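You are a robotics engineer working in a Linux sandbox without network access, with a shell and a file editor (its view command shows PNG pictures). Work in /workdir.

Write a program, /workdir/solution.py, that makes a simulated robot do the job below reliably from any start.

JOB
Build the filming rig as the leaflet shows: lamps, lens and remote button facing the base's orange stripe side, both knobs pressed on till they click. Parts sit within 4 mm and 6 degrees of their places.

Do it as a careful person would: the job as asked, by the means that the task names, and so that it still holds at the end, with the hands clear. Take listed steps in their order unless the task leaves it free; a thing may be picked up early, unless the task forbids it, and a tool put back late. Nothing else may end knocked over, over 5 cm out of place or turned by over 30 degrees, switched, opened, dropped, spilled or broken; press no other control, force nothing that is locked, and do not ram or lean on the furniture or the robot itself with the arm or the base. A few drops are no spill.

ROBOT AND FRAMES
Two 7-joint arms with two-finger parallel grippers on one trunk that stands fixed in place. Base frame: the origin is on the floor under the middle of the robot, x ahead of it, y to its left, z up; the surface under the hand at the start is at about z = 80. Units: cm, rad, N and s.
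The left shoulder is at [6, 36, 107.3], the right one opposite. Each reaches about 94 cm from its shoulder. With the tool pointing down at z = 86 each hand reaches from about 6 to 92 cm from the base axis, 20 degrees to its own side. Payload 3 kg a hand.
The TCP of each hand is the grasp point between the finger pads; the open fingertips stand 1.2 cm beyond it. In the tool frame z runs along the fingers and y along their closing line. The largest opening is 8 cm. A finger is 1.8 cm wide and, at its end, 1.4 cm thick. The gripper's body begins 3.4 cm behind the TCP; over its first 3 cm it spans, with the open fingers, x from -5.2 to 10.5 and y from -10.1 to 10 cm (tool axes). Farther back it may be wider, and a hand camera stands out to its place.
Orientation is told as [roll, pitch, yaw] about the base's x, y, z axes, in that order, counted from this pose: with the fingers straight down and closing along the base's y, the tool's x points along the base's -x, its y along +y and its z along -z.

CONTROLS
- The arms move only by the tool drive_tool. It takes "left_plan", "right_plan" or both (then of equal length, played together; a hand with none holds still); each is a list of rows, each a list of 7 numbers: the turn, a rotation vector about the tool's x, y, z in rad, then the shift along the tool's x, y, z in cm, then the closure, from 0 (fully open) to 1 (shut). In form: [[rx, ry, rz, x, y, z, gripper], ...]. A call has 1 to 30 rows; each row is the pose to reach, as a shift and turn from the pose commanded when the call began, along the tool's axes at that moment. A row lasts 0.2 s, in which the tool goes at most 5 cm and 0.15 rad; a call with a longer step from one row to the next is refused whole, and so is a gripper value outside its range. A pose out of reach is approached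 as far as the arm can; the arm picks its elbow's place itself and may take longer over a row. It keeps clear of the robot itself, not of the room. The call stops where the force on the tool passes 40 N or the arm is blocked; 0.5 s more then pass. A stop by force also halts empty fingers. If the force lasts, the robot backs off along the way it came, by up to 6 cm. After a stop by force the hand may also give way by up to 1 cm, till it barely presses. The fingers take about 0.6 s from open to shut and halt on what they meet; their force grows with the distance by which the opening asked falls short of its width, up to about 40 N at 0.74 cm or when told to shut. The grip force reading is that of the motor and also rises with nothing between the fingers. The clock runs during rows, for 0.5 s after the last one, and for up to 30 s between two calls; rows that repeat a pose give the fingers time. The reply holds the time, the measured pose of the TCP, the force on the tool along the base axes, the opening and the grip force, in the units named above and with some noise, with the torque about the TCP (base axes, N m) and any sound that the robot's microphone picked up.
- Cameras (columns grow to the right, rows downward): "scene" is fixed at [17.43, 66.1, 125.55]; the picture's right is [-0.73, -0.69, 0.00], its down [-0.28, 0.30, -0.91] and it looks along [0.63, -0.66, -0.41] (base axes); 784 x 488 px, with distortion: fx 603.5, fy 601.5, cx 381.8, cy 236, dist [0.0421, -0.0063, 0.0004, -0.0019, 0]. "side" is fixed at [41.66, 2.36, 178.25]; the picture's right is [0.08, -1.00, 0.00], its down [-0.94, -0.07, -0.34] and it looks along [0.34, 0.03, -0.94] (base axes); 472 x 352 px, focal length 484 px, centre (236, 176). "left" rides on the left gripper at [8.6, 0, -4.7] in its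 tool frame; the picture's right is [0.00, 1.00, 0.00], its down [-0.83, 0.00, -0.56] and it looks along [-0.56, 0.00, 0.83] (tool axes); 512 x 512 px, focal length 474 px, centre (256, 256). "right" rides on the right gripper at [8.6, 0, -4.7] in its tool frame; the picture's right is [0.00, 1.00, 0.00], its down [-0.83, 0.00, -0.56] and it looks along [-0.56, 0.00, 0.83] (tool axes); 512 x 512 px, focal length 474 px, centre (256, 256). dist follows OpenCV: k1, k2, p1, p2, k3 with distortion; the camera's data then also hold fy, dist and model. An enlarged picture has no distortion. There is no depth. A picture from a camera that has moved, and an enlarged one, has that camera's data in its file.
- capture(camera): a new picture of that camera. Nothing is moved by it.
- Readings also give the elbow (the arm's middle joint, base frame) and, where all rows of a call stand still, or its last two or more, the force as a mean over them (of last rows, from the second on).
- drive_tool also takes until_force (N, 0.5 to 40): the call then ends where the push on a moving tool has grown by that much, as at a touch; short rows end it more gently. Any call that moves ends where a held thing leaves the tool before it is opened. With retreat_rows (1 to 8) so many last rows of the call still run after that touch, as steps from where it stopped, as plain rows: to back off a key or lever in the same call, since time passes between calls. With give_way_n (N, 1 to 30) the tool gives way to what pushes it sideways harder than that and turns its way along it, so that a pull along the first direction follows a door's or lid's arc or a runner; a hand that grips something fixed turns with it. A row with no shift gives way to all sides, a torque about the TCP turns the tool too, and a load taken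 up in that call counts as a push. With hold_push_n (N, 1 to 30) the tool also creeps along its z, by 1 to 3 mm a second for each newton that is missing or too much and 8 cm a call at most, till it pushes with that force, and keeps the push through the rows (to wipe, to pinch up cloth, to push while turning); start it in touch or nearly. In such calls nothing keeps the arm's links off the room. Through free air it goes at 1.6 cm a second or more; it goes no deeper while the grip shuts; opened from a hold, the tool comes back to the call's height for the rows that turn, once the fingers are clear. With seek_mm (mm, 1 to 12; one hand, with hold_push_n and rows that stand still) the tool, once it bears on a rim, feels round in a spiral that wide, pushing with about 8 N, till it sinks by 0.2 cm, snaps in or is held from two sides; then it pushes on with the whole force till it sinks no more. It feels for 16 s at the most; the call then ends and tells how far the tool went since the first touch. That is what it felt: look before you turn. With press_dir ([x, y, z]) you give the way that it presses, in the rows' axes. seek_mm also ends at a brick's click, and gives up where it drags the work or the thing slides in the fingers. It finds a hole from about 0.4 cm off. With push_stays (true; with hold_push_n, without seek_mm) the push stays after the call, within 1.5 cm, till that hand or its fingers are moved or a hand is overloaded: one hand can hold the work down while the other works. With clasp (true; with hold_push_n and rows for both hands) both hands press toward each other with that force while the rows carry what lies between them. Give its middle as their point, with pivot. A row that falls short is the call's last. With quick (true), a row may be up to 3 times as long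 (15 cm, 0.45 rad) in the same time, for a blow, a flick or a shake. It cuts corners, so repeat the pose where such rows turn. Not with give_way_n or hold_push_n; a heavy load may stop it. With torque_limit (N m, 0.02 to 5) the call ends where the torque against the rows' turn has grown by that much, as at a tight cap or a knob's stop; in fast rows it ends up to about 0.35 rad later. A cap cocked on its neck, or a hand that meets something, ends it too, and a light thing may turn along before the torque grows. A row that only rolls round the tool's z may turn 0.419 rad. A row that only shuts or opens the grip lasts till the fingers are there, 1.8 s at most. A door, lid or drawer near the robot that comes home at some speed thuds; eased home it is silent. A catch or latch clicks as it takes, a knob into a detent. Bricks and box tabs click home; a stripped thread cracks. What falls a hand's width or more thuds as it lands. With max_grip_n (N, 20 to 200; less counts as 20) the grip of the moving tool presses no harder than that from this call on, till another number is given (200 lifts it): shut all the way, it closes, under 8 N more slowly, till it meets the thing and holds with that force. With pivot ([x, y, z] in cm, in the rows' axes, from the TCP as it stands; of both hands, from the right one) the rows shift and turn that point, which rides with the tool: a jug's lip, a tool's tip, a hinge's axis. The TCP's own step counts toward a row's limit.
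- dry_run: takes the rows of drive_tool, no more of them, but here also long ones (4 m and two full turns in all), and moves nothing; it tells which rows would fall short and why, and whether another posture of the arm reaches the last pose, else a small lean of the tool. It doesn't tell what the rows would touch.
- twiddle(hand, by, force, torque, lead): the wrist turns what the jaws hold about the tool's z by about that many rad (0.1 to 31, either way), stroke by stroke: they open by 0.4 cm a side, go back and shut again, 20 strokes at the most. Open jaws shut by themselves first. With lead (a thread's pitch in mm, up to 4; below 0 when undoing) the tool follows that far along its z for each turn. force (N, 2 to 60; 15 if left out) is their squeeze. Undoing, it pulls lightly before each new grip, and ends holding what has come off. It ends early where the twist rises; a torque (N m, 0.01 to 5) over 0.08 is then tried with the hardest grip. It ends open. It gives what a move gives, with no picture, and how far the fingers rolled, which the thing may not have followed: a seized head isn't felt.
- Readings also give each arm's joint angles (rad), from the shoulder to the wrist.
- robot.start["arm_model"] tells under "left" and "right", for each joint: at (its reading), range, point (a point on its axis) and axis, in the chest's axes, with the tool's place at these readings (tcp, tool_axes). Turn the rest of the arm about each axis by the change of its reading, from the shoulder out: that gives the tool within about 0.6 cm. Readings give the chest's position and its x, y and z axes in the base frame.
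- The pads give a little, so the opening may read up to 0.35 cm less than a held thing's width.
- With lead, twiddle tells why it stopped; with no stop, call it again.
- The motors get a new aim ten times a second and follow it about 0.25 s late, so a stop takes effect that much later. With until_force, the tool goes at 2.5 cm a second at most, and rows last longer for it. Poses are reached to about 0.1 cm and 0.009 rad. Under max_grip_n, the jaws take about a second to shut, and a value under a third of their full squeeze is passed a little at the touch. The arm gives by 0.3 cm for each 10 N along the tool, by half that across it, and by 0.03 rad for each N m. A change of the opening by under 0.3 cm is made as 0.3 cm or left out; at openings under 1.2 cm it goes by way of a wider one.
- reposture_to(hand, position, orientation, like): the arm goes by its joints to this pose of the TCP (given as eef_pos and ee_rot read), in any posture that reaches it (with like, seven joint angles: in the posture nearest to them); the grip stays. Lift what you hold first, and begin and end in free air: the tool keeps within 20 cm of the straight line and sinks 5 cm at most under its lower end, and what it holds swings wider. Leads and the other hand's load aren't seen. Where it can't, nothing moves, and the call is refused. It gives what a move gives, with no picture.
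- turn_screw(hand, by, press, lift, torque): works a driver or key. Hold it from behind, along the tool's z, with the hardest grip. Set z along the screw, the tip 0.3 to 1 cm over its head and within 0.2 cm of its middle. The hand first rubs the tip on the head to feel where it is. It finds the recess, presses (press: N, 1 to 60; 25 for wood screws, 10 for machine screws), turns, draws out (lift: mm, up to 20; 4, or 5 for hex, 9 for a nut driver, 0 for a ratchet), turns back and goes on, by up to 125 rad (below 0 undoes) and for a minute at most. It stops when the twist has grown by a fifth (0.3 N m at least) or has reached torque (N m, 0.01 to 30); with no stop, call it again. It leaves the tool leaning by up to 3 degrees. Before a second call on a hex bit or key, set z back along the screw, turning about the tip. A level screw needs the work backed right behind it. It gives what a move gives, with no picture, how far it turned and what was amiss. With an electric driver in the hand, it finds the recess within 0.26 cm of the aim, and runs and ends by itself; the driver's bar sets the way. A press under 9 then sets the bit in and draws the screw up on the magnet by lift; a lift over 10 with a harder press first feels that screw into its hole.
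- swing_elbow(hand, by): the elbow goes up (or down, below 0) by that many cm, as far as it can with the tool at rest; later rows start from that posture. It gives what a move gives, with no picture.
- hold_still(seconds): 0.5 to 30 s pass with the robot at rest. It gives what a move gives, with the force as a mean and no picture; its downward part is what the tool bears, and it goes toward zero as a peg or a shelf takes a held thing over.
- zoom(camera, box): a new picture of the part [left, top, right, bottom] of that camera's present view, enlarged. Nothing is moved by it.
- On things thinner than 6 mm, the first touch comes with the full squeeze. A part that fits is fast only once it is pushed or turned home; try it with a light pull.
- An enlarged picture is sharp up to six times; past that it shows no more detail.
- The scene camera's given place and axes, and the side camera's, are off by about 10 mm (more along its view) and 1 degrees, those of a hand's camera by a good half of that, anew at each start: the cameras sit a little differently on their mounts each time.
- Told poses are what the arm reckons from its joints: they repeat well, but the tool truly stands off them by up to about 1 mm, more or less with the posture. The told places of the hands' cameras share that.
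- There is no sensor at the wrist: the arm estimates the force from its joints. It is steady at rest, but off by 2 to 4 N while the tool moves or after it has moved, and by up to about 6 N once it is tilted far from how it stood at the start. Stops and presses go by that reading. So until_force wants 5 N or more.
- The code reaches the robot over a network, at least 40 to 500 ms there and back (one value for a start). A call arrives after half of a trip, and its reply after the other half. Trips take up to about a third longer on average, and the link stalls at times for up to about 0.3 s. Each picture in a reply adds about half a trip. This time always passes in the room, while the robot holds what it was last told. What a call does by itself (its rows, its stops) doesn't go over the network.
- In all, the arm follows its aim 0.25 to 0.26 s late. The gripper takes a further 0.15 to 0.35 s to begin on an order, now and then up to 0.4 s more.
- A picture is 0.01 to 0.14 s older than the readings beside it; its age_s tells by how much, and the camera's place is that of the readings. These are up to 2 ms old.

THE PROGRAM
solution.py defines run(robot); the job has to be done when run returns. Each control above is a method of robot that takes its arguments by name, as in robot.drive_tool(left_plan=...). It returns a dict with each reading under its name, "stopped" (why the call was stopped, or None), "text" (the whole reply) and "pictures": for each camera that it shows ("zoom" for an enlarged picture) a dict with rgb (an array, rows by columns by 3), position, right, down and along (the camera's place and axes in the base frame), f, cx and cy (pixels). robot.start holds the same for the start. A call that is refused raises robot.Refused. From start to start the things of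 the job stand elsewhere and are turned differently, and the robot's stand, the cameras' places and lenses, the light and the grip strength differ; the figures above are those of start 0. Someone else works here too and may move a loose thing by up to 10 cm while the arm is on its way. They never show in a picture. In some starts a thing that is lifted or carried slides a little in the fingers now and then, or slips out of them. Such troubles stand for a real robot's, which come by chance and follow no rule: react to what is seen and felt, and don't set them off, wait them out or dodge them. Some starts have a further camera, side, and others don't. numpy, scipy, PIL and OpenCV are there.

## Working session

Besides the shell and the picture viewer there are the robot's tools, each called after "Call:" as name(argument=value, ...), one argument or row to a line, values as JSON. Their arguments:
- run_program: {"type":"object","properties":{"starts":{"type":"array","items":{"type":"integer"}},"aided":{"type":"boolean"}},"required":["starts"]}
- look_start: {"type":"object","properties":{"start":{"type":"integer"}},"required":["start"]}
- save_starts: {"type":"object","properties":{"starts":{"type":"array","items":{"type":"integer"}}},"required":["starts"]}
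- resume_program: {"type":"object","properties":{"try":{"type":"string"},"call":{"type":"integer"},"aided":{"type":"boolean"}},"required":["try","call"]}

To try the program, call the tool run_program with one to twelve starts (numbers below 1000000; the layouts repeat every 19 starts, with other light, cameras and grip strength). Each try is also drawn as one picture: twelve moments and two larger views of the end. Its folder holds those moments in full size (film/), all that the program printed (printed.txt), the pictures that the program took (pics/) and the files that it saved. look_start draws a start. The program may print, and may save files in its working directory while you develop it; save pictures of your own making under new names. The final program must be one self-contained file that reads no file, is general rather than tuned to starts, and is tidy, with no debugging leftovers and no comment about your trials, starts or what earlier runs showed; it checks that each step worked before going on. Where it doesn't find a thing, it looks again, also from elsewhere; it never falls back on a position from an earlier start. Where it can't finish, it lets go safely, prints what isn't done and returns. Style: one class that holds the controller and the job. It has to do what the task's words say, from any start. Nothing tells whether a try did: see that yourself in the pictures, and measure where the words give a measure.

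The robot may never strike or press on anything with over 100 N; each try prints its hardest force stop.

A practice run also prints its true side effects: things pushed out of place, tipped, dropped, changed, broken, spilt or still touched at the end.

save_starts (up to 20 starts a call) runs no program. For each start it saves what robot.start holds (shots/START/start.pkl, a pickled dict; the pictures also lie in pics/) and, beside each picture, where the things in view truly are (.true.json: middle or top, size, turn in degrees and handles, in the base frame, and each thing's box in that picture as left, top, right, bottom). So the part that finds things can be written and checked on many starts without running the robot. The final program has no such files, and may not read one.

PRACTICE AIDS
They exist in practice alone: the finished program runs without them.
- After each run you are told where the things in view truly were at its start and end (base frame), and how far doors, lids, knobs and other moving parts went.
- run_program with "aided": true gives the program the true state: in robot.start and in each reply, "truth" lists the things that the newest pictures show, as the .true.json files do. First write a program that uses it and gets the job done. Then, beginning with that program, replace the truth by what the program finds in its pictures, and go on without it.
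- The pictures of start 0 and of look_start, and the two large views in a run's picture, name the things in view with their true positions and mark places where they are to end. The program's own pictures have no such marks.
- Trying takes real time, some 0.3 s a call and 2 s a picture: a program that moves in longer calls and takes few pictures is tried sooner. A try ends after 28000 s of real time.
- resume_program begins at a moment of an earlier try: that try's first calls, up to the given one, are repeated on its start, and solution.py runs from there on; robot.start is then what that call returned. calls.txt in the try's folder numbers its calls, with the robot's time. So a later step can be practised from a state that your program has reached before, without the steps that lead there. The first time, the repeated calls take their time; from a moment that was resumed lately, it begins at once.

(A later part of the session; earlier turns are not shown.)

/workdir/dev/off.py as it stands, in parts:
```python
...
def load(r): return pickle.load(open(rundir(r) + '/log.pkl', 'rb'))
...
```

View /workdir/runs/023_start144/film.png

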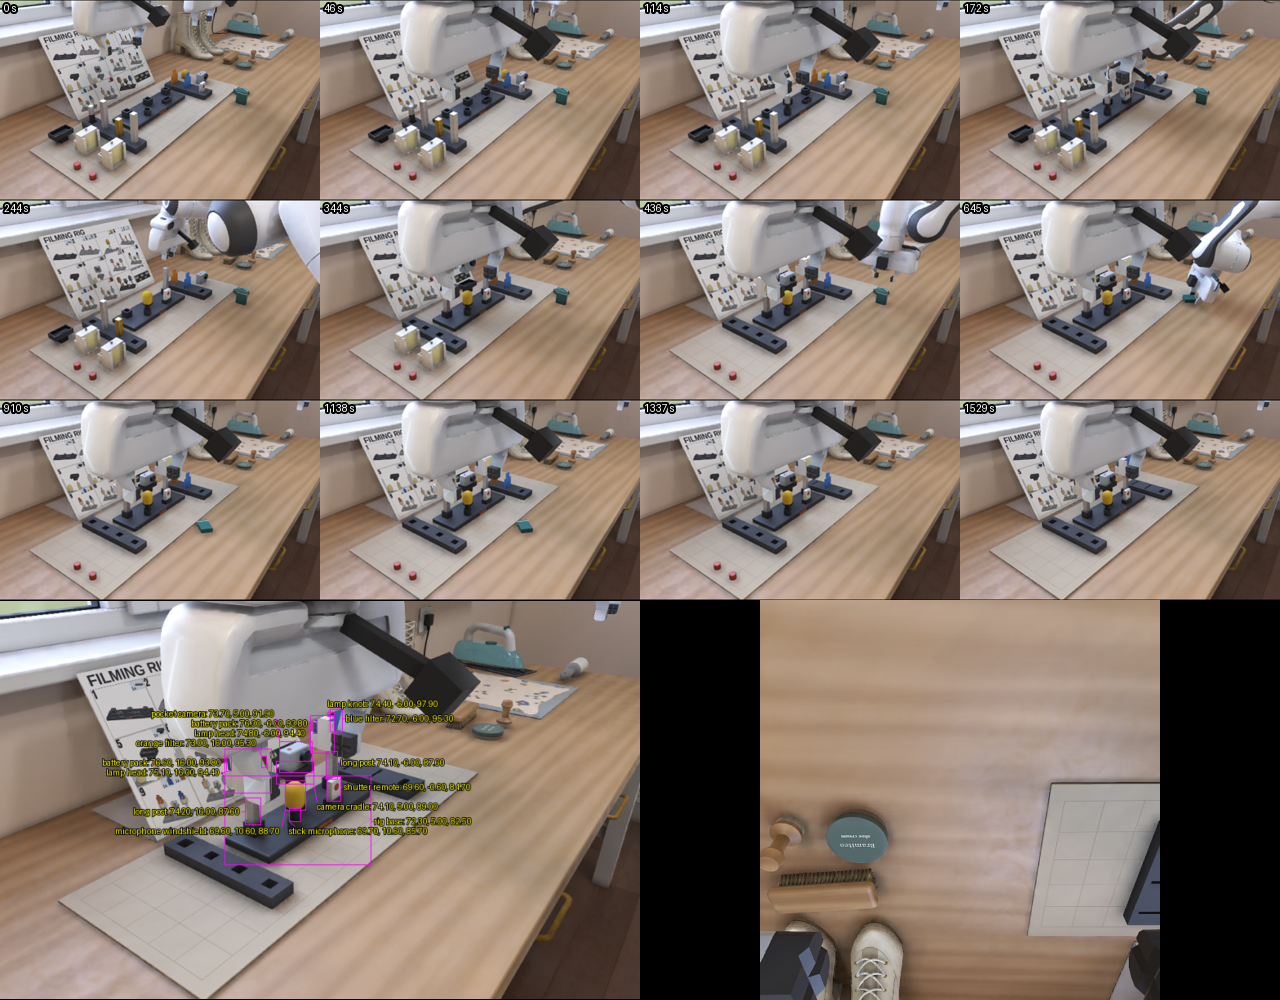

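```bash
cd /workdir; awk '/c240\] PLAN/,/c261\] PLAN/' runs/023_start144/trace.txt | cut -c1-420 | grep -v " obs "; echo; awk '/c277\] PLAN/,/c293\] PLAN/' runs/023_start144/trace.txt | cut -c1-420 | grep -v " obs "
```

```text
[ 519.4 c240] PLAN right battery right cost 9.1 w3.8 STATION [62.  5. 80.] [0.7 0.  4.6] [ 9. -7.] 50 37.6 -> [ -0. -78.] 180 21.3 cpu 15.7
[ 519.4 c241] drive r 14  [50.02, -31.56, 88.49] F [0.7, -0.7, -0.3] w 5.09 j [0.0, 0.0, 0.1, 2.7, 0.4, 0.3, -1.2] 
[ 553.8 c242] picture 70
[ 553.8 c243] drive r 2  [50.66, -30.69, 84.01] F [-0.5, -0.4, 0.5] w 5.09 j [0.0, 0.2, 0.1, 2.6, 0.6, 0.2, -1.3] 
[ 555.5 c244] drive r 6 {'until_force': 10} [51.07, -30.3, 81.55] F [1.3, -1.5, 0.5] w 5.09 j [-0.0, 0.3, 0.2, 2.6, 0.6, 0.2, -1.3] 
[ 557.3 c245] drive r 1  [51.05, -30.28, 81.56] F [0.6, -1.3, 1.2] w 3.76 j [-0.0, 0.3, 0.2, 2.6, 0.6, 0.2, -1.3] 
[ 558.8 c246] drive r 2  [51.04, -30.29, 83.99] F [0.8, -0.9, -1.0] w 3.76 j [0.0, 0.2, 0.1, 2.6, 0.5, 0.2, -1.2] 
[ 559.8 c246] < take True
[ 559.8 c247] drive r 21  [59.59, -0.94, 88.06] F [-1.1, -0.1, 0.0] w 3.76 j [1.7, 1.1, -0.9, 2.2, 0.8, -0.5, -2.2] 
[ 565.0 c248] drive r 7  [59.77, -0.33, 88.3] F [0.4, 0.7, 0.8] w 3.76 j [1.7, 1.1, -0.9, 2.2, 0.8, -0.5, -2.2] stopped in row 2 (right hand): the arm was blocked
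[ 565.9 c248] EXC in stand RuntimeError('the right hand was stopped on its way')
[ 565.9 c248] EXC in advance RuntimeError('the right hand was stopped on its way')
[ 565.9 c249] drive r 5 {'until_force': 20} [59.75, -0.5, 90.11] F [-0.4, 0.6, 0.6] w 3.76 j [1.7, 1.1, -0.9, 2.2, 0.8, -0.5, -2.2] 
[ 567.5 c249] < recover 
[ 567.5 c250] PLAN right battery right cost 7.4 w3.8 STATION [62. 16. 80.] [0.7 0.  4.6] [  2. -67.] 160 27.4 -> [ -0. -78.] 180 13.6 cpu 2.7
[ 567.5 c251] drive r 6  [60.56, 4.95, 89.55] F [0.1, -0.4, -0.7] w 3.76 j [1.8, 1.4, -1.1, 2.0, 0.9, -0.2, -2.2] stopped in row 3 (right hand): the arm was blocked
[ 571.7 c251] EXC in stand RuntimeError('the right hand was stopped on its way')
[ 571.7 c251] EXC in advance RuntimeError('the right hand was stopped on its way')
[ 571.7 c252] drive r 5 {'until_force': 20} [60.61, 4.98, 91.47] F [-0.4, 0.5, -0.7] w 3.76 j [1.8, 1.3, -1.1, 2.0, 0.9, -0.2, -2.3] 
[ 573.3 c252] < recover 
[ 573.3 c253] PLAN right battery right cost 7.9 w3.8 STATION [51.  5. 80.] [0.7 0.  4.6] [  0. -70.] 167 23.5 -> [-55. -55.] 135 14.2 cpu 2.5
[ 573.3 c254] drive r 14  [50.96, 5.48, 87.57] F [0.0, 0.3, -0.3] w 3.76 j [2.1, 1.7, -1.3, 1.8, 0.3, 1.0, -1.5] 
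[ 579.7 c255] picture 71
[ 579.7 c256] drive r 2 {'until_force': 10} [51.11, 5.63, 87.22] F [-0.4, -0.3, 0.3] w 3.76 j [2.1, 1.7, -1.3, 1.8, 0.3, 1.0, -1.4] stopped in row 2 (right hand): the arm was blocked
[ 581.6 c257] drive r 12 {'until_force': 6} [51.05, 5.67, 86.24] F [-0.8, 0.3, -0.2] w 3.76 j [2.0, 1.6, -1.3, 1.8, 0.1, 1.0, -1.3] stopped in row 6 (right hand): the arm was blocked
[ 583.4 c258] drive r 1  [51.04, 5.67, 86.23] F [-1.0, 0.4, 0.2] w 5.05 j [2.1, 1.6, -1.3, 1.8, 0.1, 1.0, -1.3] 
[ 584.4 c259] drive r 6  [46.32, 10.53, 87.76] F [-0.3, 0.4, 1.2] w 5.05 j [2.1, 1.4, -1.2, 1.7, -0.0, 1.2, -1.2] 
[ 586.2 c260] picture 72
[ 586.2 c260] < stand 
[ 586.2 c261] PLAN right battery right cost 1.7 w3.8  [0.7 0.  4.3] [-0.  0.] 135 19.1 -> [-0.  0.] 0 2.9 cpu 9.4

[ 626.8 c277] PLAN left battery right cost 9.9 w3.8 STATION [62. 16. 80.] [-0.7  0.   4.3] [  7. -15.] 41 37.0 -> [  0. -78.] 180 13.5 cpu 8.7
[ 626.8 c278] drive r 14  [49.81, -21.46, 88.37] F [0.3, -1.1, 0.0] w 4.98 j [1.7, 0.3, -1.3, 2.6, 1.1, 0.3, -1.2] 
[ 641.1 c279] picture 77
[ 641.1 c280] drive r 2  [51.01, -20.98, 84.12] F [-1.3, -0.7, 1.4] w 4.98 j [1.4, 0.4, -1.0, 2.5, 1.4, 0.3, -1.4] 
[ 643.0 c281] drive r 6 {'until_force': 10} [51.57, -20.63, 81.7] F [1.2, -0.1, 1.7] w 4.98 j [1.4, 0.5, -0.9, 2.4, 1.5, 0.4, -1.5] 
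[ 644.8 c282] drive r 1  [51.57, -20.64, 81.69] F [1.1, -0.2, 1.7] w 3.76 j [1.4, 0.5, -0.9, 2.4, 1.5, 0.4, -1.5] 
[ 646.2 c283] drive r 2  [51.63, -20.66, 84.19] F [1.4, -1.0, -0.2] w 3.76 j [1.4, 0.4, -0.9, 2.5, 1.3, 0.3, -1.4] 
[ 647.2 c283] < take True
[ 647.2 c284] drive r 22  [59.26, 8.59, 89.88] F [-0.7, 0.0, 0.0] w 3.76 j [1.9, 1.4, -1.1, 1.9, 1.2, -0.1, -2.3] 
[ 652.6 c285] drive r 8  [60.31, 12.51, 89.99] F [0.6, 0.6, 0.6] w 3.76 j [1.9, 1.7, -1.3, 1.8, 1.0, 0.1, -2.1] stopped in row 4 (right hand): the arm was blocked
[ 654.0 c285] EXC in stand RuntimeError('the right hand was stopped on its way')
[ 654.0 c285] EXC in advance RuntimeError('the right hand was stopped on its way')
[ 654.0 c286] drive r 5 {'until_force': 20} [60.3, 12.46, 91.89] F [-0.2, 0.2, -0.9] w 3.76 j [1.9, 1.6, -1.3, 1.9, 0.8, 0.0, -2.1] 
[ 655.6 c286] < recover 
[ 655.6 c287] PLAN left battery right cost 7.2 w3.8 STATION [62.  5. 80.] [-0.7 -0.   4.3] [  0. -72.] 166 18.5 -> [  0. -78.] 180 21.2 cpu 2.7
[ 655.6 c288] drive r 5  [60.59, 9.91, 90.73] F [-0.1, 1.3, -1.2] w 3.76 j [1.9, 1.6, -1.2, 1.9, 0.8, -0.1, -2.1] stopped in row 3 (right hand): the arm was blocked
[ 659.8 c288] EXC in stand RuntimeError('the right hand was stopped on its way')
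[ 659.8 c288] EXC in advance RuntimeError('the right hand was stopped on its way')
[ 659.8 c289] drive r 5 {'until_force': 20} [60.55, 9.96, 92.72] F [-0.5, -0.1, 0.7] w 3.76 j [1.9, 1.5, -1.2, 2.0, 0.8, -0.1, -2.1] 
[ 661.4 c289] < recover 
[ 661.4 c290] PLAN left battery right cost 9.2 w3.8 STATION [62. 16. 80.] [-0.7 -0.   4.3] [  0. -74.] 171 20.4 -> [  0. -78.] 180 13.5 cpu 2.5
[ 661.4 c291] drive r 4  [60.77, 12.5, 91.35] F [-0.1, -0.3, -0.5] w 3.76 j [1.9, 1.7, -1.3, 1.9, 0.8, 0.0, -2.0] stopped in row 2 (right hand): the arm was blocked
[ 665.4 c291] EXC in stand RuntimeError('the right hand was stopped on its way')
[ 665.4 c291] EXC in advance RuntimeError('the right hand was stopped on its way')
[ 665.4 c292] drive r 5 {'until_force': 20} [60.84, 12.35, 93.26] F [-0.2, 0.2, -0.4] w 3.76 j [1.9, 1.6, -1.3, 1.9, 0.7, 0.0, -2.0] 
[ 667.0 c292] < recover 
[ 667.0 c293] PLAN left battery right cost 9.2 w3.8 STATION [62.  5. 80.] [-0.7 -0.   4.3] [ -0. -76.] 173 18.4 -> [  0. -78.] 180 21.2 cpu 2.5
```

```bash
cd /workdir; awk '/c314\] PLAN/,/c376\] PLAN/' runs/023_start144/trace.txt | cut -c1-260 | grep -v "obs base\|obs lamp\|obs remote\|obs wind\|obs cra\|obs cam\|trk base"; grep -n "40 N\|passed 40" runs/023_start144/trace.txt | cut -c1-300
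```

```text
[ 722.4 c314] PLAN left battery right cost 17.0 w3.8  [-0.7 -0.   4.3] [  1. -78.] 179 20.1 -> [ -1. -78.] 179 6.1 cpu 5.1
[ 722.4 c315] drive r 10  [76.16, 15.59, 102.4] F [-0.6, 0.6, 0.4] w 3.76 j [1.4, 1.5, -1.4, 1.3, 0.3, 0.2, -2.0] 
[ 730.5 c316] picture 78
[ 730.5 c316]   obs battery q0.95 s0.48 d[ 0.03 -0.    0.03] [-0.  -0.3  0.1] sd[0.12 0.06 0.07]
[ 730.5 c317] drive r 9 {'until_force': 10} [76.15, 15.64, 99.03] F [0.7, -0.1, 1.1] w 3.76 j [1.4, 1.6, -1.4, 1.3, 0.3, 0.2, -1.9] 
[ 733.7 c318] picture 79
[ 733.7 c318]   obs battery q0.98 s0.49 d[ 0.01 -0.    0.02] [-0.  -0.2 -0. ] sd[0.12 0.07 0.07]
[ 733.7 c319] drive r 17 {'until_force': 8} [75.57, 15.59, 97.9] F [-0.7, 0.3, 0.9] w 3.76 j [1.4, 1.6, -1.4, 1.3, 0.4, 0.2, -1.9] stopped in row 7 (right hand): the force on the to
[ 736.5 c320] drive r 2 {'hold_push_n': 10, 'seek_mm': 3} [75.39, 15.52, 97.91] F [1.8, 0.7, 9.5] w 3.76 j [1.4, 1.6, -1.4, 1.3, 0.3, 0.1, -1.9]  the right tool went since the first touch: [-0.2, -0.09, 0.02]
[ 753.7 c321] picture 80
[ 753.7 c321]   obs battery q0.95 s0.48 d[ 0.02 -0.01 -0.01] [-0.1 -0.3  0. ] sd[0.12 0.06 0.07]
[ 753.7 c322] drive r 2  [75.32, 15.5, 99.13] F [-0.4, 0.1, 0.3] w 3.76 j [1.5, 1.5, -1.4, 1.3, 0.3, 0.1, -1.9] 
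[ 755.6 c323] drive r 4 {'until_force': 10} [75.96, 15.67, 99.15] F [-0.8, 0.2, 0.6] w 3.76 j [1.4, 1.5, -1.4, 1.3, 0.3, 0.2, -1.9] 
[ 757.1 c324] picture 81
[ 757.1 c324]   obs battery q0.93 s0.50 d[ 0.02 -0.01 -0.  ] [-0.1 -0.2  0. ] sd[0.12 0.07 0.07]
[ 757.1 c325] drive r 17 {'until_force': 8} [75.59, 15.69, 97.91] F [-0.4, -0.6, 2.2] w 3.76 j [1.4, 1.6, -1.4, 1.3, 0.3, 0.2, -1.9] stopped in row 7 (right hand): the force on the to
[ 760.0 c326] drive r 2 {'hold_push_n': 10, 'seek_mm': 4} [75.56, 15.67, 97.89] F [0.9, 0.2, 7.0] w 3.76 j [1.4, 1.5, -1.4, 1.3, 0.2, 0.2, -1.8]  the right tool went since the first touch: [0.05, 0.03, -0.02]
[ 777.2 c327] picture 82
[ 777.2 c327]   obs battery q0.98 s0.49 d[ 0.02  0.   -0.01] [-0.  -0.2 -0. ] sd[0.12 0.07 0.07]
[ 777.2 c328] drive r 2  [75.49, 15.71, 99.21] F [0.6, 0.3, -0.3] w 3.76 j [1.4, 1.5, -1.4, 1.3, 0.2, 0.2, -1.9] 
[ 779.0 c329] drive r 3 {'until_force': 10} [75.96, 15.76, 99.19] F [-0.2, 0.1, 0.4] w 3.76 j [1.4, 1.5, -1.4, 1.3, 0.2, 0.1, -1.8] 
[ 780.2 c330] picture 83
[ 780.2 c330]   obs battery q0.95 s0.49 d[ 0.02 -0.01 -0.01] [-0.1 -0.3 -0. ] sd[0.11 0.07 0.07]
[ 780.2 c331] drive r 17 {'until_force': 8} [75.49, 15.68, 97.89] F [1.2, 0.6, 2.1] w 3.76 j [1.4, 1.5, -1.4, 1.3, 0.2, 0.1, -1.8] stopped in row 7 (right hand): the force on the to
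[ 783.1 c332] drive r 2 {'hold_push_n': 10, 'seek_mm': 6} [75.9, 16.06, 97.87] F [-0.1, -1.5, 7.3] w 3.76 j [1.4, 1.5, -1.3, 1.3, 0.1, 0.1, -1.8]  the right tool went since the first touch: [0.39, 0.38, -0.02]
[ 800.3 c333] picture 84
[ 800.3 c333]   obs battery q0.97 s0.48 d[ 0.03  0.01 -0.02] [ 0.  -0.3 -0. ] sd[0.11 0.07 0.1 ]
[ 800.3 c334] drive r 2  [75.88, 16.08, 99.23] F [-0.3, -1.1, -0.7] w 3.76 j [1.4, 1.5, -1.3, 1.3, 0.1, 0.1, -1.8] 
[ 802.1 c335] drive r 3 {'until_force': 10} [75.94, 15.69, 99.19] F [-0.4, 0.1, 0.4] w 3.76 j [1.4, 1.5, -1.3, 1.3, 0.1, 0.2, -1.8] 
[ 803.3 c335] EXC in insert RuntimeError('the battery does not go into its seat')
[ 803.3 c335] EXC in advance RuntimeError('the battery does not go into its seat')
[ 803.3 c336] drive r 5 {'until_force': 20} [75.97, 15.67, 101.22] F [-0.2, 0.4, -0.4] w 3.76 j [1.4, 1.4, -1.3, 1.3, 0.1, 0.2, -1.8] 
[ 805.0 c336] < recover 
[ 805.0 c337] PLAN left battery right cost 8.8 w3.8 STATION [51.  5. 80.] [-0.72  -0.009  4.325] [ -1. -76.] 179 6.2 -> [-54. -54.] 135 14.4 cpu 2.5
[ 805.0 c338] drive r 20  [50.9, 5.5, 87.45] F [-0.1, -0.4, 0.6] w 3.76 j [2.0, 1.5, -1.2, 1.8, 0.0, 1.0, -1.3] 
[ 812.7 c339] picture 85
[ 812.7 c339]   obs battery q0.86 s0.50 d[ 0.   -0.    0.03] [-0.1 -0.1 -0.1] sd[0.09 0.09 0.07]
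[ 812.7 c339]   obs battery q0.93 s0.96 d[ 1.19 -1.21  0.31] [-14.3 -14.2  -0.2] sd[0.2  0.21 0.14]
[ 812.7 c340] drive r 3 {'until_force': 10} [50.81, 5.64, 86.7] F [0.5, -0.5, 0.1] w 3.76 j [2.0, 1.2, -1.2, 1.9, 0.2, 0.9, -1.4] 
[ 814.9 c341] drive r 9 {'until_force': 6} [50.82, 5.64, 84.47] F [0.2, -0.1, 1.7] w 3.76 j [2.0, 1.3, -1.1, 1.9, 0.2, 0.9, -1.4] stopped in row 9 (right hand): the force on the to
[ 817.5 c342] drive r 1  [50.81, 5.64, 84.47] F [0.1, -0.3, 1.2] w 5.05 j [2.0, 1.3, -1.1, 1.9, 0.2, 0.9, -1.4] 
[ 818.7 c343] drive r 6  [46.7, 9.68, 88.41] F [0.5, -1.6, 1.3] w 5.05 j [2.0, 1.2, -1.2, 1.8, 0.1, 1.0, -1.4] 
[ 820.5 c344] picture 86
[ 820.5 c344]   obs battery q0.14 s1.00 d[ 0.01 -0.01  0.01] [-0.1  0.2  0.5] sd[0.1  0.08 0.13]
[ 820.5 c344]   obs battery q0.36 s1.00 d[-1.15 -0.33 -0.15] [ 2.2 15.4  0.3] sd[0.03 0.08 0.28]
[ 820.5 c344]   obs battery q0.32 s1.00 d[-0.2  -0.17  0.15] [3.5 7.1 1.1] sd[0.05 0.06 0.12]
[ 820.5 c344]   obs battery q0.30 s1.00 d[-0.21 -0.18  0.14] [3.5 6.8 1.9] sd[0.05 0.05 0.12]
[ 820.5 c344]   obs battery q0.15 s1.00 d[-0.01 -0.02  0.01] [-0.5  0.1  2.2] sd[0.09 0.09 0.14]
[ 820.5 c344] < stand 
[ 820.5 c345] drive r 19  [55.35, 13.01, 104.35] F [0.7, -1.3, 1.1] w 8.02 j [1.7, 1.1, -1.4, 1.4, 0.8, 1.4, 0.1] 
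[ 826.6 c346] drive r 13  [60.41, 14.88, 113.54] F [0.7, -1.7, 1.2] w 8.02 j [1.2, 1.0, -1.3, 0.7, 1.0, 1.8, 1.4] 
[ 829.8 c347] picture 87
[ 829.8 c348] drive r 16  [64.35, -8.69, 113.6] F [0.3, -1.4, 1.6] w 8.02 j [1.4, 0.7, -1.4, 1.5, 0.7, 1.5, -0.8] 
[ 834.3 c349] picture 88
[ 834.3 c349]   reject battery q0.00 e-7 [76.2 15.7 93.9] 
[ 834.3 c349] < find_in_seat False
[ 834.3 c350] drive r 10  [40.64, -9.17, 117.67] F [0.8, -2.0, 1.2] w 8.02 j [2.2, 0.9, -2.1, 2.0, 0.8, 1.8, -0.0] 
[ 838.4 c351] picture 89
[ 838.4 c352] drive r 8  [39.89, -44.96, 114.04] F [1.4, -1.1, 0.4] w 8.02 j [2.1, 0.8, -2.5, 2.5, 0.5, 1.4, -0.7] 
[ 841.5 c353] repos r 0 {'hand': 'right', 'position': [40.0, -45.0, 114.0], 'orientation': [0, 0, 0], 'like': [0.316, 0.204, 0.094, 1.698, -0.021, 1.239, 0.414]} [40.07, -44.99, 114.01] F [0.9, -0.3, 1.0] w 8.02 j [-0.3, -0.7, 0.0, 2.5, -0.0, 1.3, -0.3] 
[ 846.8 c354] drive l 12  [40.45, 2.8, 117.52] F [-0.6, 2.0, 0.4] w 7.98 j [0.1, -0.2, 0.6, 2.0, 0.2, 1.5, 0.6] 
[ 850.0 c355] picture 90
[ 850.0 c356] drive l 8  [40.57, 29.83, 117.58] F [-1.9, 1.5, -0.2] w 7.98 j [-0.1, -0.6, 0.2, 2.3, 0.1, 1.5, 0.1] 
[ 853.0 c357] picture 91
[ 853.0 c357]   accept battery q0.73 e118 [51.6  3.8 80.8] 
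[ 853.0 c357]   pick battery 3 0.45 cpu 17
[ 853.0 c358] drive l 9  [43.4, 10.93, 103.43] F [-1.2, 2.5, 0.1] w 7.98 j [0.2, -0.3, 0.4, 2.4, 0.1, 1.0, -0.2] 
[ 873.8 c359] picture 92
[ 873.8 c360] drive l 12  [42.08, -1.47, 103.42] F [-0.7, 1.6, -1.5] w 7.98 j [0.2, -0.1, 0.6, 2.2, 0.0, 1.0, 1.3] 
[ 877.5 c361] picture 93
[ 877.5 c361]   accept battery q0.77 e218 [51.6  3.8 80.8] 
[ 877.5 c361]   pick battery 5 0.42000000000000004 cpu 31
[ 877.5 c361] FOUND battery [51.59  3.77 80.78] [103.4 -39.1 103.4] cpu 54 
[ 877.5 c362] drive l 11  [40.02, 45.01, 113.95] F [-0.8, 1.5, -0.3] w 7.98 j [-0.1, -0.7, -0.2, 2.5, -0.1, 1.3, -0.2] 
[ 910.4 c363] PLAN left battery right cost 8.4 w3.8 STATION [51.  5. 80.] [-0.7  0.   4.3] [16. 18.] 139 17.7 -> [-47. -47.] 135 15.6 cpu 8.8
[ 910.4 c364] drive r 18  [52.76, -5.74, 91.66] F [0.0, -2.1, -0.3] w 5.09 j [0.3, 0.3, 0.2, 2.1, 0.4, 0.9, -1.8] 
[ 914.9 c365] drive r 5  [54.86, 0.8, 88.0] F [-0.2, -0.3, 0.7] w 5.09 j [0.3, 0.5, 0.3, 1.9, 0.3, 0.9, -2.1] 
[ 916.5 c366] picture 94
[ 916.5 c366]   obs battery q0.95 s1.00 d[-0.14  0.17  0.08] [-0.3  0.  -0.1] sd[0.06 0.05 0.04]
[ 916.5 c367] drive r 2  [53.5, 2.02, 83.89] F [0.5, -1.4, 0.5] w 5.09 j [0.3, 0.6, 0.3, 1.9, 0.3, 0.8, -2.1] 
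[ 918.3 c368] drive r 6 {'until_force': 10} [52.87, 2.62, 81.96] F [0.2, -1.2, 2.0] w 5.09 j [0.3, 0.6, 0.3, 1.9, 0.3, 0.8, -2.1] stopped in row 6 (right hand): the force on the to
[ 920.4 c368] EXC in take RuntimeError('the fingers do not get round the battery')
[ 920.4 c368] EXC in advance RuntimeError('the fingers do not get round the battery')
[ 920.4 c369] drive r 9 {'until_force': 20} [54.11, 1.51, 85.59] F [0.5, -1.2, 0.6] w 5.09 j [0.3, 0.6, 0.3, 1.9, 0.3, 0.8, -2.1] 
[ 922.8 c370] drive r 18  [58.18, 10.23, 103.46] F [0.6, -1.6, -0.1] w 8.02 j [0.7, 0.5, -0.1, 1.4, 0.2, 1.2, 0.3] 
[ 927.2 c371] drive r 12  [60.51, 15.08, 113.48] F [0.9, -1.3, 1.3] w 8.02 j [0.9, 0.8, -0.3, 0.7, 0.2, 1.6, 1.6] 
[ 930.2 c372] picture 95
[ 930.2 c373] drive r 16  [64.49, -8.66, 113.53] F [0.8, -1.4, 1.0] w 8.02 j [0.6, 0.3, -0.2, 1.5, 0.0, 1.3, -0.5] 
[ 934.7 c374] picture 96
[ 934.7 c374]   obs battery q0.92 s0.28 d[-0.03 -0.02 -0.01] [0.2 0.  0.1] sd[0.07 0.08 0.06]
[ 934.7 c374]   obs battery q0.78 s0.22 d[0.03 0.01 0.03] [-0.1  0.4 -0. ] sd[0.08 0.07 0.08]
[ 934.7 c374]   obs battery q0.75 s0.23 d[-0.02 -0.04  0.14] [-0.2 -0.2 -0.1] sd[0.25 0.2  0.3 ]
[ 934.7 c374] INSPECTED open ['left battery', 'orange filter', 'blue filter'] lost []
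[ 934.7 c374] < recover 
[ 934.7 c375] drive r 10  [40.14, -44.95, 114.06] F [1.6, -1.4, 1.2] w 8.02 j [0.2, -0.7, -0.4, 2.5, -0.3, 1.3, -0.0] 
[ 954.4 c376] PLAN left battery left cost 9.7 w3.8 STATION [51.  5. 80.] [0.7 0.  4.3] [16. 18.] -221 14.3 -> [66. -0.] -90 9.2 cpu 8.4
```

```bash
cd /workdir; cat dev/kin.py | head -40; python3 - <<'E'
import pickle,glob,numpy as np
np.set_printoptions(precision=2,suppress=True,linewidth=200)
s=pickle.load(open(sorted(glob.glob('shots/*/start.pkl'))[0],'rb'))
m=s['arm_model']['right']
for k,v in m.items(): print(k,np.array(v))
E
grep -h "blocked" runs/0[12]*/trace.txt | cut -c1-170 | awk '{print}' | head -50; grep -c blocked runs/0[12]*/trace.txt | grep -v ":0"
```

```text
import numpy as np,pickle,time
from lib import *
st=pickle.load(open('/workdir/shots/0/start.pkl','rb'))
def skew(a): return np.array([[0,-a[2],a[1]],[a[2],0,-a[0]],[-a[1],a[0],0]])
class Arm:
    def __init__(s,h):
        m=st['arm_model'][h];s.at=np.array(m['at']);s.lim=np.array(m['range'])
        s.pt=np.array(m['point'])+[0,0,107.3];s.ax=np.array(m['axis']);s.ax/=np.linalg.norm(s.ax,axis=1)[:,None]
        s.tool=T(np.array(m['tool_axes']).T,np.array(m['tcp'])+[0,0,107.3])
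    def fk(s,q):
        n=len(q);R=np.tile(np.eye(3),(n,1,1));t=np.zeros((n,3));P=[];A=[]
        for j in range(7):
            P.append(R@s.pt[j]+t);A.append(R@s.ax[j]);K=skew(s.ax[j]);d=(q[:,j]-s.at[j])[:,None,None]
            R=R@(np.eye(3)+np.sin(d)*K+(1-np.cos(d))*K@K);t=P[-1]-R@s.pt[j]
        return R@s.tool[:3,:3],R@s.tool[:3,3]+t,np.stack(P,1),np.stack(A,1)
    def ik(s,M,it=60,margin=.1):
        q=np.tile(s.at,(len(M),1))
        for _ in range(it):
            R,p,P,A=s.fk(q)
            e=np.c_[(M[:,:3,3]-p)/30,Rot.from_matrix(M[:,:3,:3]@R.transpose(0,2,1)).as_rotvec()]
            J=np.concatenate([np.cross(A,p[:,None]-P)/30,A],2)
            n=np.linalg.norm(e,axis=1,keepdims=True)
            dq=J@np.linalg.solve(J.transpose(0,2,1)@J+1e-3*np.eye(6),(e*np.minimum(1,.3/(n+1e-9)))[...,None])
            q=np.clip(q+dq[...,0],s.lim[:,0]+margin,s.lim[:,1]-margin)
        return q,n[:,0]<.003
if __name__=='__main__':
    for h,sg in(('left',1),('right',-1)):
        a=Arm(h);print(h,a.lim.round(2).tolist())
        for z in (84,92,100):
          for o in((0,0,0),(0,-15,0),(0,-30,0),(0,-45,0),(-20*sg,0,0),(-40*sg,0,0),(0,-30,-90*sg),(0,-45,-90*sg)):
            out=[]
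            for y in(36,16,5,-6,-16,-26):
                xs=np.arange(55,100,.5);M=np.array([T(rpy(*o),[x,sg*y,z]) for x in xs])
                q,ok=a.ik(M);out.append(xs[ok].max() if ok.any() else 0)
            print(z,o,out)
        break
at [ 0.17 -0.04  0.08  2.    0.    1.19  0.25]
range [[-2.86  2.86]
 [-1.73  1.73]
 [-2.86  2.86]
 [ 0.1   3.04]
 [-2.86  2.86]
 [-0.58  3.12]
 [-3.65  2.08]]
point [[  6.   -36.     0.  ]
 [  6.   -36.     0.  ]
 [  4.62 -36.24  31.57]
 [ 12.59 -34.17  31.93]
 [ 50.06 -24.5   25.22]
 [ 50.06 -24.5   25.22]
 [ 58.59 -22.31  14.52]]
axis [[ 0.    0.    1.  ]
 [-0.17  0.99  0.  ]
 [-0.04 -0.01  1.  ]
 [-0.25  0.97 -0.  ]
 [ 0.9   0.23 -0.37]
 [-0.25  0.97 -0.  ]
 [ 0.   -0.   -1.  ]]
slides [False False False False False False False]
tcp [ 58.59 -22.31   4.52]
tool_axes [[-1. -0.  0.]
 [-0.  1. -0.]
 [ 0. -0. -1.]]
[ 565.0 c248] drive r 7  [59.77, -0.33, 88.3] F [0.4, 0.7, 0.8] w 3.76 j [1.7, 1.1, -0.9, 2.2, 0.8, -0.5, -2.2] stopped in row 2 (right hand): the arm was blocked
[ 567.5 c251] drive r 6  [60.56, 4.95, 89.55] F [0.1, -0.4, -0.7] w 3.76 j [1.8, 1.4, -1.1, 2.0, 0.9, -0.2, -2.2] stopped in row 3 (right hand): the arm was blocked
[ 579.7 c256] drive r 2 {'until_force': 10} [51.11, 5.63, 87.22] F [-0.4, -0.3, 0.3] w 3.76 j [2.1, 1.7, -1.3, 1.8, 0.3, 1.0, -1.4] stopped in row 2 (right hand): the arm
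[ 581.6 c257] drive r 12 {'until_force': 6} [51.05, 5.67, 86.24] F [-0.8, 0.3, -0.2] w 3.76 j [2.0, 1.6, -1.3, 1.8, 0.1, 1.0, -1.3] stopped in row 6 (right hand): the arm
[ 652.6 c285] drive r 8  [60.31, 12.51, 89.99] F [0.6, 0.6, 0.6] w 3.76 j [1.9, 1.7, -1.3, 1.8, 1.0, 0.1, -2.1] stopped in row 4 (right hand): the arm was blocked
[ 655.6 c288] drive r 5  [60.59, 9.91, 90.73] F [-0.1, 1.3, -1.2] w 3.76 j [1.9, 1.6, -1.2, 1.9, 0.8, -0.1, -2.1] stopped in row 3 (right hand): the arm was blocked
[ 661.4 c291] drive r 4  [60.77, 12.5, 91.35] F [-0.1, -0.3, -0.5] w 3.76 j [1.9, 1.7, -1.3, 1.9, 0.8, 0.0, -2.0] stopped in row 2 (right hand): the arm was blocked
[ 667.0 c294] drive r 5  [60.83, 9.2, 91.71] F [0.6, 0.8, 0.6] w 3.76 j [1.9, 1.6, -1.3, 2.0, 0.7, -0.1, -2.0] stopped in row 4 (right hand): the arm was blocked
[ 672.8 c297] drive r 4  [61.24, 12.1, 91.56] F [-0.7, 1.2, 1.4] w 3.76 j [1.9, 1.7, -1.3, 1.9, 0.6, -0.0, -2.0] stopped in row 3 (right hand): the arm was blocked
[ 680.7 c300] drive r 4  [61.1, 9.33, 91.61] F [0.1, 0.9, -0.3] w 3.76 j [1.9, 1.6, -1.3, 2.0, 0.6, -0.1, -2.0] stopped in row 3 (right hand): the arm was blocked
[ 688.9 c303] drive r 4  [61.18, 12.24, 91.27] F [-0.8, 0.5, 0.6] w 3.76 j [1.9, 1.7, -1.3, 1.9, 0.6, -0.0, -1.9] stopped in row 3 (right hand): the arm was blocked
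[ 705.3 c309] drive r 4  [61.31, 12.57, 91.06] F [-0.5, 1.3, 1.1] w 3.76 j [1.9, 1.7, -1.3, 1.9, 0.5, 0.0, -1.9] stopped in row 3 (right hand): the arm was blocked
[ 713.8 c312] drive r 5  [61.13, 9.84, 91.41] F [0.6, -0.1, 0.1] w 3.76 j [1.9, 1.6, -1.3, 2.0, 0.5, -0.1, -1.9] stopped in row 3 (right hand): the arm was blocked
runs/023_start144/trace.txt:13
```

```bash
cd /workdir; grep -E "stopped in" runs/023_start144/trace.txt | grep -v "until_force\|blocked\|seek" | cut -c1-260;  awk '/PLAN right knob/,/DONE left knob/' runs/023_start148/trace.txt | cut -c1-330 | grep -v "obs base\|obs lamp\|obs remote\|obs wind\|obs cra\|obs cam\|obs batt\|obs .* filter" | head -120
```

```text
[ 441.9 c213] drive r 20  [59.6, -14.63, 104.59] F [1.4, -1.2, 0.1] w 0.0 j [0.7, 0.1, -0.3, 2.0, 0.0, 1.0, -0.6] stopped in row 9 (right hand): the held thing left heard: thud
[ 697.1 c306] drive r 4  [61.27, 9.62, 91.35] F [-0.2, -0.8, -0.3] w 3.76 j [1.9, 1.6, -1.3, 2.0, 0.6, -0.1, -2.0] stopped in row 3 (right hand): the force on the to
[ 701.1 c300] PLAN right knob right cost 1.7 w1.8  [0.  0.  1.7] [  1. -17.] 5 4.3 -> [-0.  4.] 0 11.2 cpu 6.2
[ 701.1 c301] drive r 15  [47.07, 30.65, 88.5] F [1.0, -0.8, -1.4] w 3.14 j [1.1, 0.9, -0.0, 1.3, -0.3, 0.8, 1.2] 
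[ 722.1 c302] picture 88
[ 722.1 c302]   obs knob q0.86 s1.00 d[ 0.07 -0.05  0.06] [-0.7 -1.6 -0.2] sd[0.11 0.02 0.09]
[ 722.1 c302]   obs knob q0.86 s1.00 d[ 0.12 -0.06  0.03] [-0.3 -1.7 -2.9] sd[0.15 0.03 0.12]
[ 722.1 c303] drive r 2  [48.34, 30.69, 84.28] F [0.4, -0.9, -0.3] w 3.14 j [1.1, 1.0, -0.0, 1.2, -0.3, 0.8, 1.2] 
[ 724.1 c304] drive r 6 {'until_force': 10} [49.19, 30.77, 81.89] F [0.2, -0.3, -0.1] w 3.14 j [1.1, 1.0, -0.1, 1.2, -0.3, 0.8, 1.2] 
[ 725.9 c305] drive r 1  [49.18, 30.76, 81.91] F [0.2, -0.4, -0.2] w 1.7 j [1.1, 1.0, -0.1, 1.2, -0.3, 0.8, 1.2] 
[ 727.1 c306] drive r 2  [49.17, 30.77, 84.38] F [0.8, -0.9, -2.1] w 1.7 j [1.1, 1.0, -0.0, 1.2, -0.3, 0.8, 1.2] 
[ 728.2 c306] < take True
[ 728.2 c307] drive r 20  [49.21, 30.78, 95.25] F [1.3, 0.0, -1.1] w 1.7 j [1.1, 0.8, -0.0, 1.2, -0.3, 1.0, 1.1]  right hand out of reach, approached as far as the arm can: row 3 (row 3: the arm would meet the other arm; short by 1.0 cm and 0.0 rad)
[ 729.8 c307] EXC in insert RuntimeError('the right hand was stopped on its way')
[ 729.8 c307] EXC in advance RuntimeError('the right hand was stopped on its way')
[ 729.8 c308] drive r 5 {'until_force': 20} [49.19, 30.81, 95.26] F [1.3, -0.4, -1.3] w 1.7 j [1.1, 0.8, -0.0, 1.2, -0.3, 1.0, 1.1]  right hand out of reach, approached as far as the arm can: row 1 (row 1: the arm would meet the other arm; short by 0.4 cm and 0.0 rad)
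[ 730.6 c308] < recover 
[ 730.6 c309] dry right hand would fall short: row 1, 2, 3 (row 1: the arm would meet the other arm; short by 12.7 cm and 0.0 rad; another posture of the arm reaches the last pose)
[ 730.6 c310] drive r 14  [56.91, -5.19, 85.27] F [0.8, 0.3, 0.7] w 1.7 j [0.5, 0.5, 0.0, 2.1, -0.0, 0.6, 0.5] 
[ 734.9 c311] picture 89
[ 734.9 c311]   obs knob q0.62 s0.60 d[ 0.03 -0.    0.03] [-0.2 -0.2 -0. ] sd[0.08 0.02 0.06]
[ 734.9 c311]   obs knob q0.63 s0.62 d[ 0.01 -0.    0.05] [-0.1 -0.5 -0. ] sd[0.14 0.02 0.11]
[ 734.9 c311]   obs knob q0.63 s0.62 d[ 0.01 -0.    0.05] [-0.1 -0.6 -0. ] sd[0.14 0.02 0.11]
[ 734.9 c312] drive r 2 {'until_force': 10} [56.91, -5.1, 84.18] F [-0.1, -0.2, 0.6] w 1.7 j [0.5, 0.5, 0.0, 2.0, -0.0, 0.6, 0.5] 
[ 737.1 c313] drive r 9 {'until_force': 6} [56.92, -5.09, 82.2] F [-0.6, 0.5, 0.9] w 1.7 j [0.5, 0.5, 0.0, 2.0, -0.0, 0.6, 0.5] stopped in row 9 (right hand): the force on the to
[ 739.5 c314] drive r 1  [56.92, -5.09, 82.19] F [-0.6, 0.6, 0.9] w 3.0 j [0.5, 0.5, 0.0, 2.0, -0.0, 0.6, 0.5] 
[ 740.5 c315] drive r 6  [56.89, -5.04, 89.23] F [0.0, -0.4, -0.5] w 3.0 j [0.5, 0.4, 0.0, 2.0, -0.0, 0.7, 0.5] 
[ 742.3 c316] picture 90
[ 742.3 c316]   obs knob q0.96 s1.00 d[-0.02 -0.03  0.  ] [ 0.2 -0.4  0. ] sd[0.07 0.02 0.11]
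[ 742.3 c316] < stand 
[ 742.3 c316] < set_down 
[ 742.3 c316] EXC in plan RuntimeError('no grasp brings the knob to its place')
[ 742.3 c316] EXC in advance RuntimeError('no grasp brings the knob to its place')
[ 742.3 c317] drive r 9 {'until_force': 20} [56.89, -5.08, 93.21] F [0.9, 0.7, -1.1] w 3.0 j [0.5, 0.3, 0.0, 2.0, -0.0, 0.8, 0.5] 
[ 745.6 c318] drive r 10  [59.46, 9.08, 113.87] F [1.8, 0.4, -0.7] w 7.96 j [0.7, 0.5, -0.0, 1.2, 0.0, 1.4, 1.6] 
[ 748.3 c319] picture 91
[ 748.3 c320] drive r 16  [59.62, -19.21, 113.81] F [1.6, 2.1, 0.3] w 7.96 j [0.4, 0.0, -0.1, 1.9, 0.0, 1.3, -0.6] 
[ 752.9 c321] picture 92
[ 752.9 c321] INSPECTED open ['right knob', 'left knob'] lost []
[ 752.9 c321] < recover 
[ 752.9 c322] PLAN right knob right cost 2.0 w1.8  [0.  0.  1.7] [ 0. -0.] 5 21.0 -> [-0.  4.] 180 11.2 cpu 6.4
[ 752.9 c323] drive r 9  [57.04, -5.21, 89.13] F [-0.6, -0.6, 0.1] w 3.06 j [0.6, 0.4, -0.0, 2.0, 0.0, 0.7, 0.4] 
[ 774.2 c324] picture 93
[ 774.2 c324]   obs knob q0.95 s1.00 d[ 0.01 -0.01  0.01] [ 0.2 -0.3  0. ] sd[0.07 0.02 0.11]
[ 774.2 c325] drive r 2  [56.97, -5.14, 84.65] F [0.2, 0.7, 1.5] w 3.06 j [0.6, 0.5, -0.0, 2.0, 0.0, 0.6, 0.4] 
[ 776.0 c326] drive r 6 {'until_force': 10} [56.99, -5.16, 82.15] F [0.9, 0.2, 0.7] w 3.06 j [0.6, 0.5, -0.0, 2.0, 0.0, 0.6, 0.4] 
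[ 777.8 c327] drive r 1  [56.98, -5.17, 82.14] F [0.6, 0.1, 0.8] w 1.68 j [0.6, 0.5, -0.0, 2.0, 0.0, 0.6, 0.4] 
[ 778.9 c328] drive r 2  [56.94, -5.16, 84.56] F [0.1, 0.2, -1.1] w 1.68 j [0.6, 0.5, -0.0, 2.0, 0.0, 0.6, 0.4] 
[ 779.9 c328] < take True
[ 779.9 c329] drive r 23  [66.48, -13.0, 104.18] F [0.5, 1.0, 1.2] w 1.68 j [0.3, 0.4, 0.1, 1.7, -0.0, 1.2, -1.9] 
[ 785.6 c330] drive r 10  [70.14, -16.03, 104.18] F [-0.1, 0.8, 0.7] w 1.68 j [0.2, 0.4, 0.2, 1.5, -0.1, 1.2, -2.8] 
[ 788.3 c331] picture 94
[ 788.3 c331]   obs knob q0.81 s0.51 d[-0.04  0.    0.11] [-0.1 -0.4  0. ] sd[0.09 0.02 0.06]
[ 788.3 c331]   obs knob q0.74 s0.58 d[0.03 0.   0.15] [-0.1 -0.4  0. ] sd[0.17 0.02 0.12]
[ 788.3 c331]   obs knob q0.80 s0.50 d[0.04 0.   0.17] [-0.1 -0.1  0. ] sd[0.15 0.02 0.11]
[ 788.3 c332] drive r 10 {'until_force': 10} [69.99, -16.06, 100.61] F [1.4, -0.1, 0.9] w 1.68 j [0.1, 0.5, 0.2, 1.6, -0.1, 1.2, -2.8] 
[ 793.0 c333] picture 95
[ 793.0 c333]   obs knob q0.81 s0.51 d[0.04 0.   0.01] [-0.1 -0.4  0. ] sd[0.09 0.02 0.06]
[ 793.0 c333]   obs knob q0.77 s0.56 d[0.13 0.   0.07] [-0.1 -0.3  0. ] sd[0.15 0.02 0.1 ]
[ 793.0 c333]   obs knob q0.84 s0.48 d[0.12 0.   0.07] [-0.  -0.3 -0. ] sd[0.15 0.02 0.1 ]
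[ 793.0 c334] drive r 10 {'until_force': 8} [69.89, -16.06, 98.85] F [0.6, -0.5, 2.2] w 1.68 j [0.1, 0.5, 0.2, 1.6, -0.1, 1.1, -2.8] stopped in row 9 (right hand): the force on the to
[ 797.6 c334] < insert True
[ 797.6 c335] drive r 10 {'until_force': 28} [69.92, -15.99, 98.65] F [0.2, 0.2, 26.3] w 1.68 j [0.1, 0.5, 0.2, 1.6, -0.1, 1.1, -2.8]  heard: snap
[ 800.2 c335] < press_knob 
[ 800.2 c336] drive r 1  [69.83, -16.04, 98.58] F [1.0, -0.4, 0.0] w 2.98 j [0.1, 0.5, 0.2, 1.6, -0.1, 1.1, -2.8] 
[ 801.6 c337] drive r 6  [70.16, -16.05, 105.65] F [1.5, 0.0, -1.5] w 2.98 j [0.1, 0.4, 0.2, 1.5, -0.1, 1.3, -2.8] 
[ 803.4 c338] picture 96
[ 803.4 c338]   obs knob q0.87 s1.00 d[-0.05  0.04  0.03] [-0.1  0.3  0. ] sd[0.06 0.02 0.07]
[ 803.4 c338] DONE right knob [0. 0. 0.] [0. 0. 0.] abs [ 69.66 -16.14  97.98] [ 0.1  3.3 -0.1]
[ 803.4 c339] drive r 18  [49.32, -36.09, 111.34] F [1.3, 0.7, -0.9] w 2.98 j [-0.1, -0.4, 0.0, 2.3, 0.0, 1.2, -1.0] 
[ 810.4 c340] drive r 8  [40.07, -45.04, 113.86] F [2.2, 1.7, 0.0] w 2.98 j [-0.3, -0.7, 0.0, 2.5, 0.0, 1.3, -0.3] 
[ 812.6 c341] PLAN left knob left cost 1.4 w1.8  [0.  0.  1.7] [-0. -0.] -21 23.0 -> [0. 4.] -1 7.7 cpu 1.4
[ 812.6 c342] drive l 10  [63.42, 31.05, 89.33] F [-0.4, 0.6, -0.2] w 3.12 j [-0.0, 0.3, 0.1, 2.1, -0.0, 0.7, -0.3] 
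[ 815.5 c343] picture 97
[ 815.5 c343]   obs knob q0.95 s1.00 d[-0.02 -0.06  0.02] [ 0.1 -0.4  0. ] sd[0.07 0.03 0.12]
[ 815.5 c344] drive l 2  [63.37, 30.92, 84.72] F [-0.9, 0.7, 1.6] w 3.12 j [0.0, 0.4, 0.1, 2.1, -0.1, 0.6, -0.2] 
[ 817.3 c345] drive l 6 {'until_force': 10} [63.4, 30.95, 82.28] F [-0.5, 0.9, -0.2] w 3.12 j [0.0, 0.5, 0.1, 2.1, -0.1, 0.5, -0.2] 
[ 819.2 c346] drive l 1  [63.4, 30.96, 82.26] F [-0.3, 0.9, -0.3] w 1.66 j [0.0, 0.5, 0.1, 2.1, -0.1, 0.5, -0.2] 
[ 820.4 c347] drive l 2  [63.34, 30.93, 84.77] F [0.2, 2.4, -0.3] w 1.66 j [0.0, 0.4, 0.1, 2.1, -0.1, 0.6, -0.2] 
[ 821.4 c347] < take True
[ 821.4 c348] drive l 14  [70.09, 5.72, 104.35] F [0.9, 1.2, 0.7] w 1.66 j [0.3, 0.6, 0.2, 1.3, -0.1, 1.3, 0.5] 
[ 825.2 c349] picture 98
[ 825.2 c349]   obs knob q0.74 s0.71 d[-0.06  0.01 -0.03] [ 0.1  0.  -0. ] sd[0.07 0.02 0.06]
[ 825.2 c349]   obs knob q0.74 s0.71 d[-0.08  0.01 -0.01] [ 0.1  0.  -0. ] sd[0.11 0.02 0.09]
[ 825.2 c349]   obs knob q0.74 s0.71 d[-0.08  0.01 -0.01] [ 0.1  0.1 -0. ] sd[0.11 0.02 0.09]
[ 825.2 c350] drive l 10 {'until_force': 10} [69.97, 5.99, 100.77] F [0.6, 1.2, -0.9] w 1.66 j [0.3, 0.6, 0.2, 1.4, -0.1, 1.2, 0.5] 
[ 830.0 c351] picture 99
[ 830.0 c351]   obs knob q0.67 s0.71 d[-0.01  0.    0.01] [ 0.  0. -0.] sd[0.07 0.02 0.06]
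[ 830.0 c351]   obs knob q0.67 s0.71 d[-0.02 -0.    0.02] [-0. -0.  0.] sd[0.11 0.02 0.09]
[ 830.0 c351]   obs knob q0.67 s0.71 d[-0.02 -0.    0.02] [-0. -0.  0.] sd[0.11 0.02 0.09]
[ 830.0 c352] drive l 10 {'until_force': 8} [70.02, 5.88, 98.93] F [-0.9, 1.0, 1.9] w 1.66 j [0.3, 0.6, 0.2, 1.4, -0.1, 1.2, 0.5] stopped in row 9 (left hand): the force on the too
[ 834.7 c352] < insert True
[ 834.7 c353] drive l 10 {'until_force': 28} [69.96, 5.81, 98.58] F [-0.9, 1.9, 24.6] w 1.64 j [0.3, 0.6, 0.2, 1.4, -0.1, 1.2, 0.5]  heard: snap
[ 837.4 c353] < press_knob 
[ 837.4 c354] drive l 1  [69.87, 5.87, 98.58] F [-0.5, 1.1, 0.6] w 3.04 j [0.3, 0.6, 0.2, 1.4, -0.1, 1.2, 0.5] 
[ 838.7 c355] drive l 6  [70.2, 5.88, 105.49] F [1.2, 0.6, 1.0] w 3.04 j [0.3, 0.6, 0.2, 1.3, -0.1, 1.3, 0.5] 
[ 840.5 c356] picture 100
[ 840.5 c356]   obs knob q0.89 s0.83 d[0.03 0.01 0.  ] [ 0.2 -0.8 -0. ] sd[0.05 0.02 0.08]
[ 840.5 c356] DONE left knob [0. 0. 0.] [0. 0. 0.] abs [69.76  5.94 97.88] [-0.   3.6 -0.2]
```

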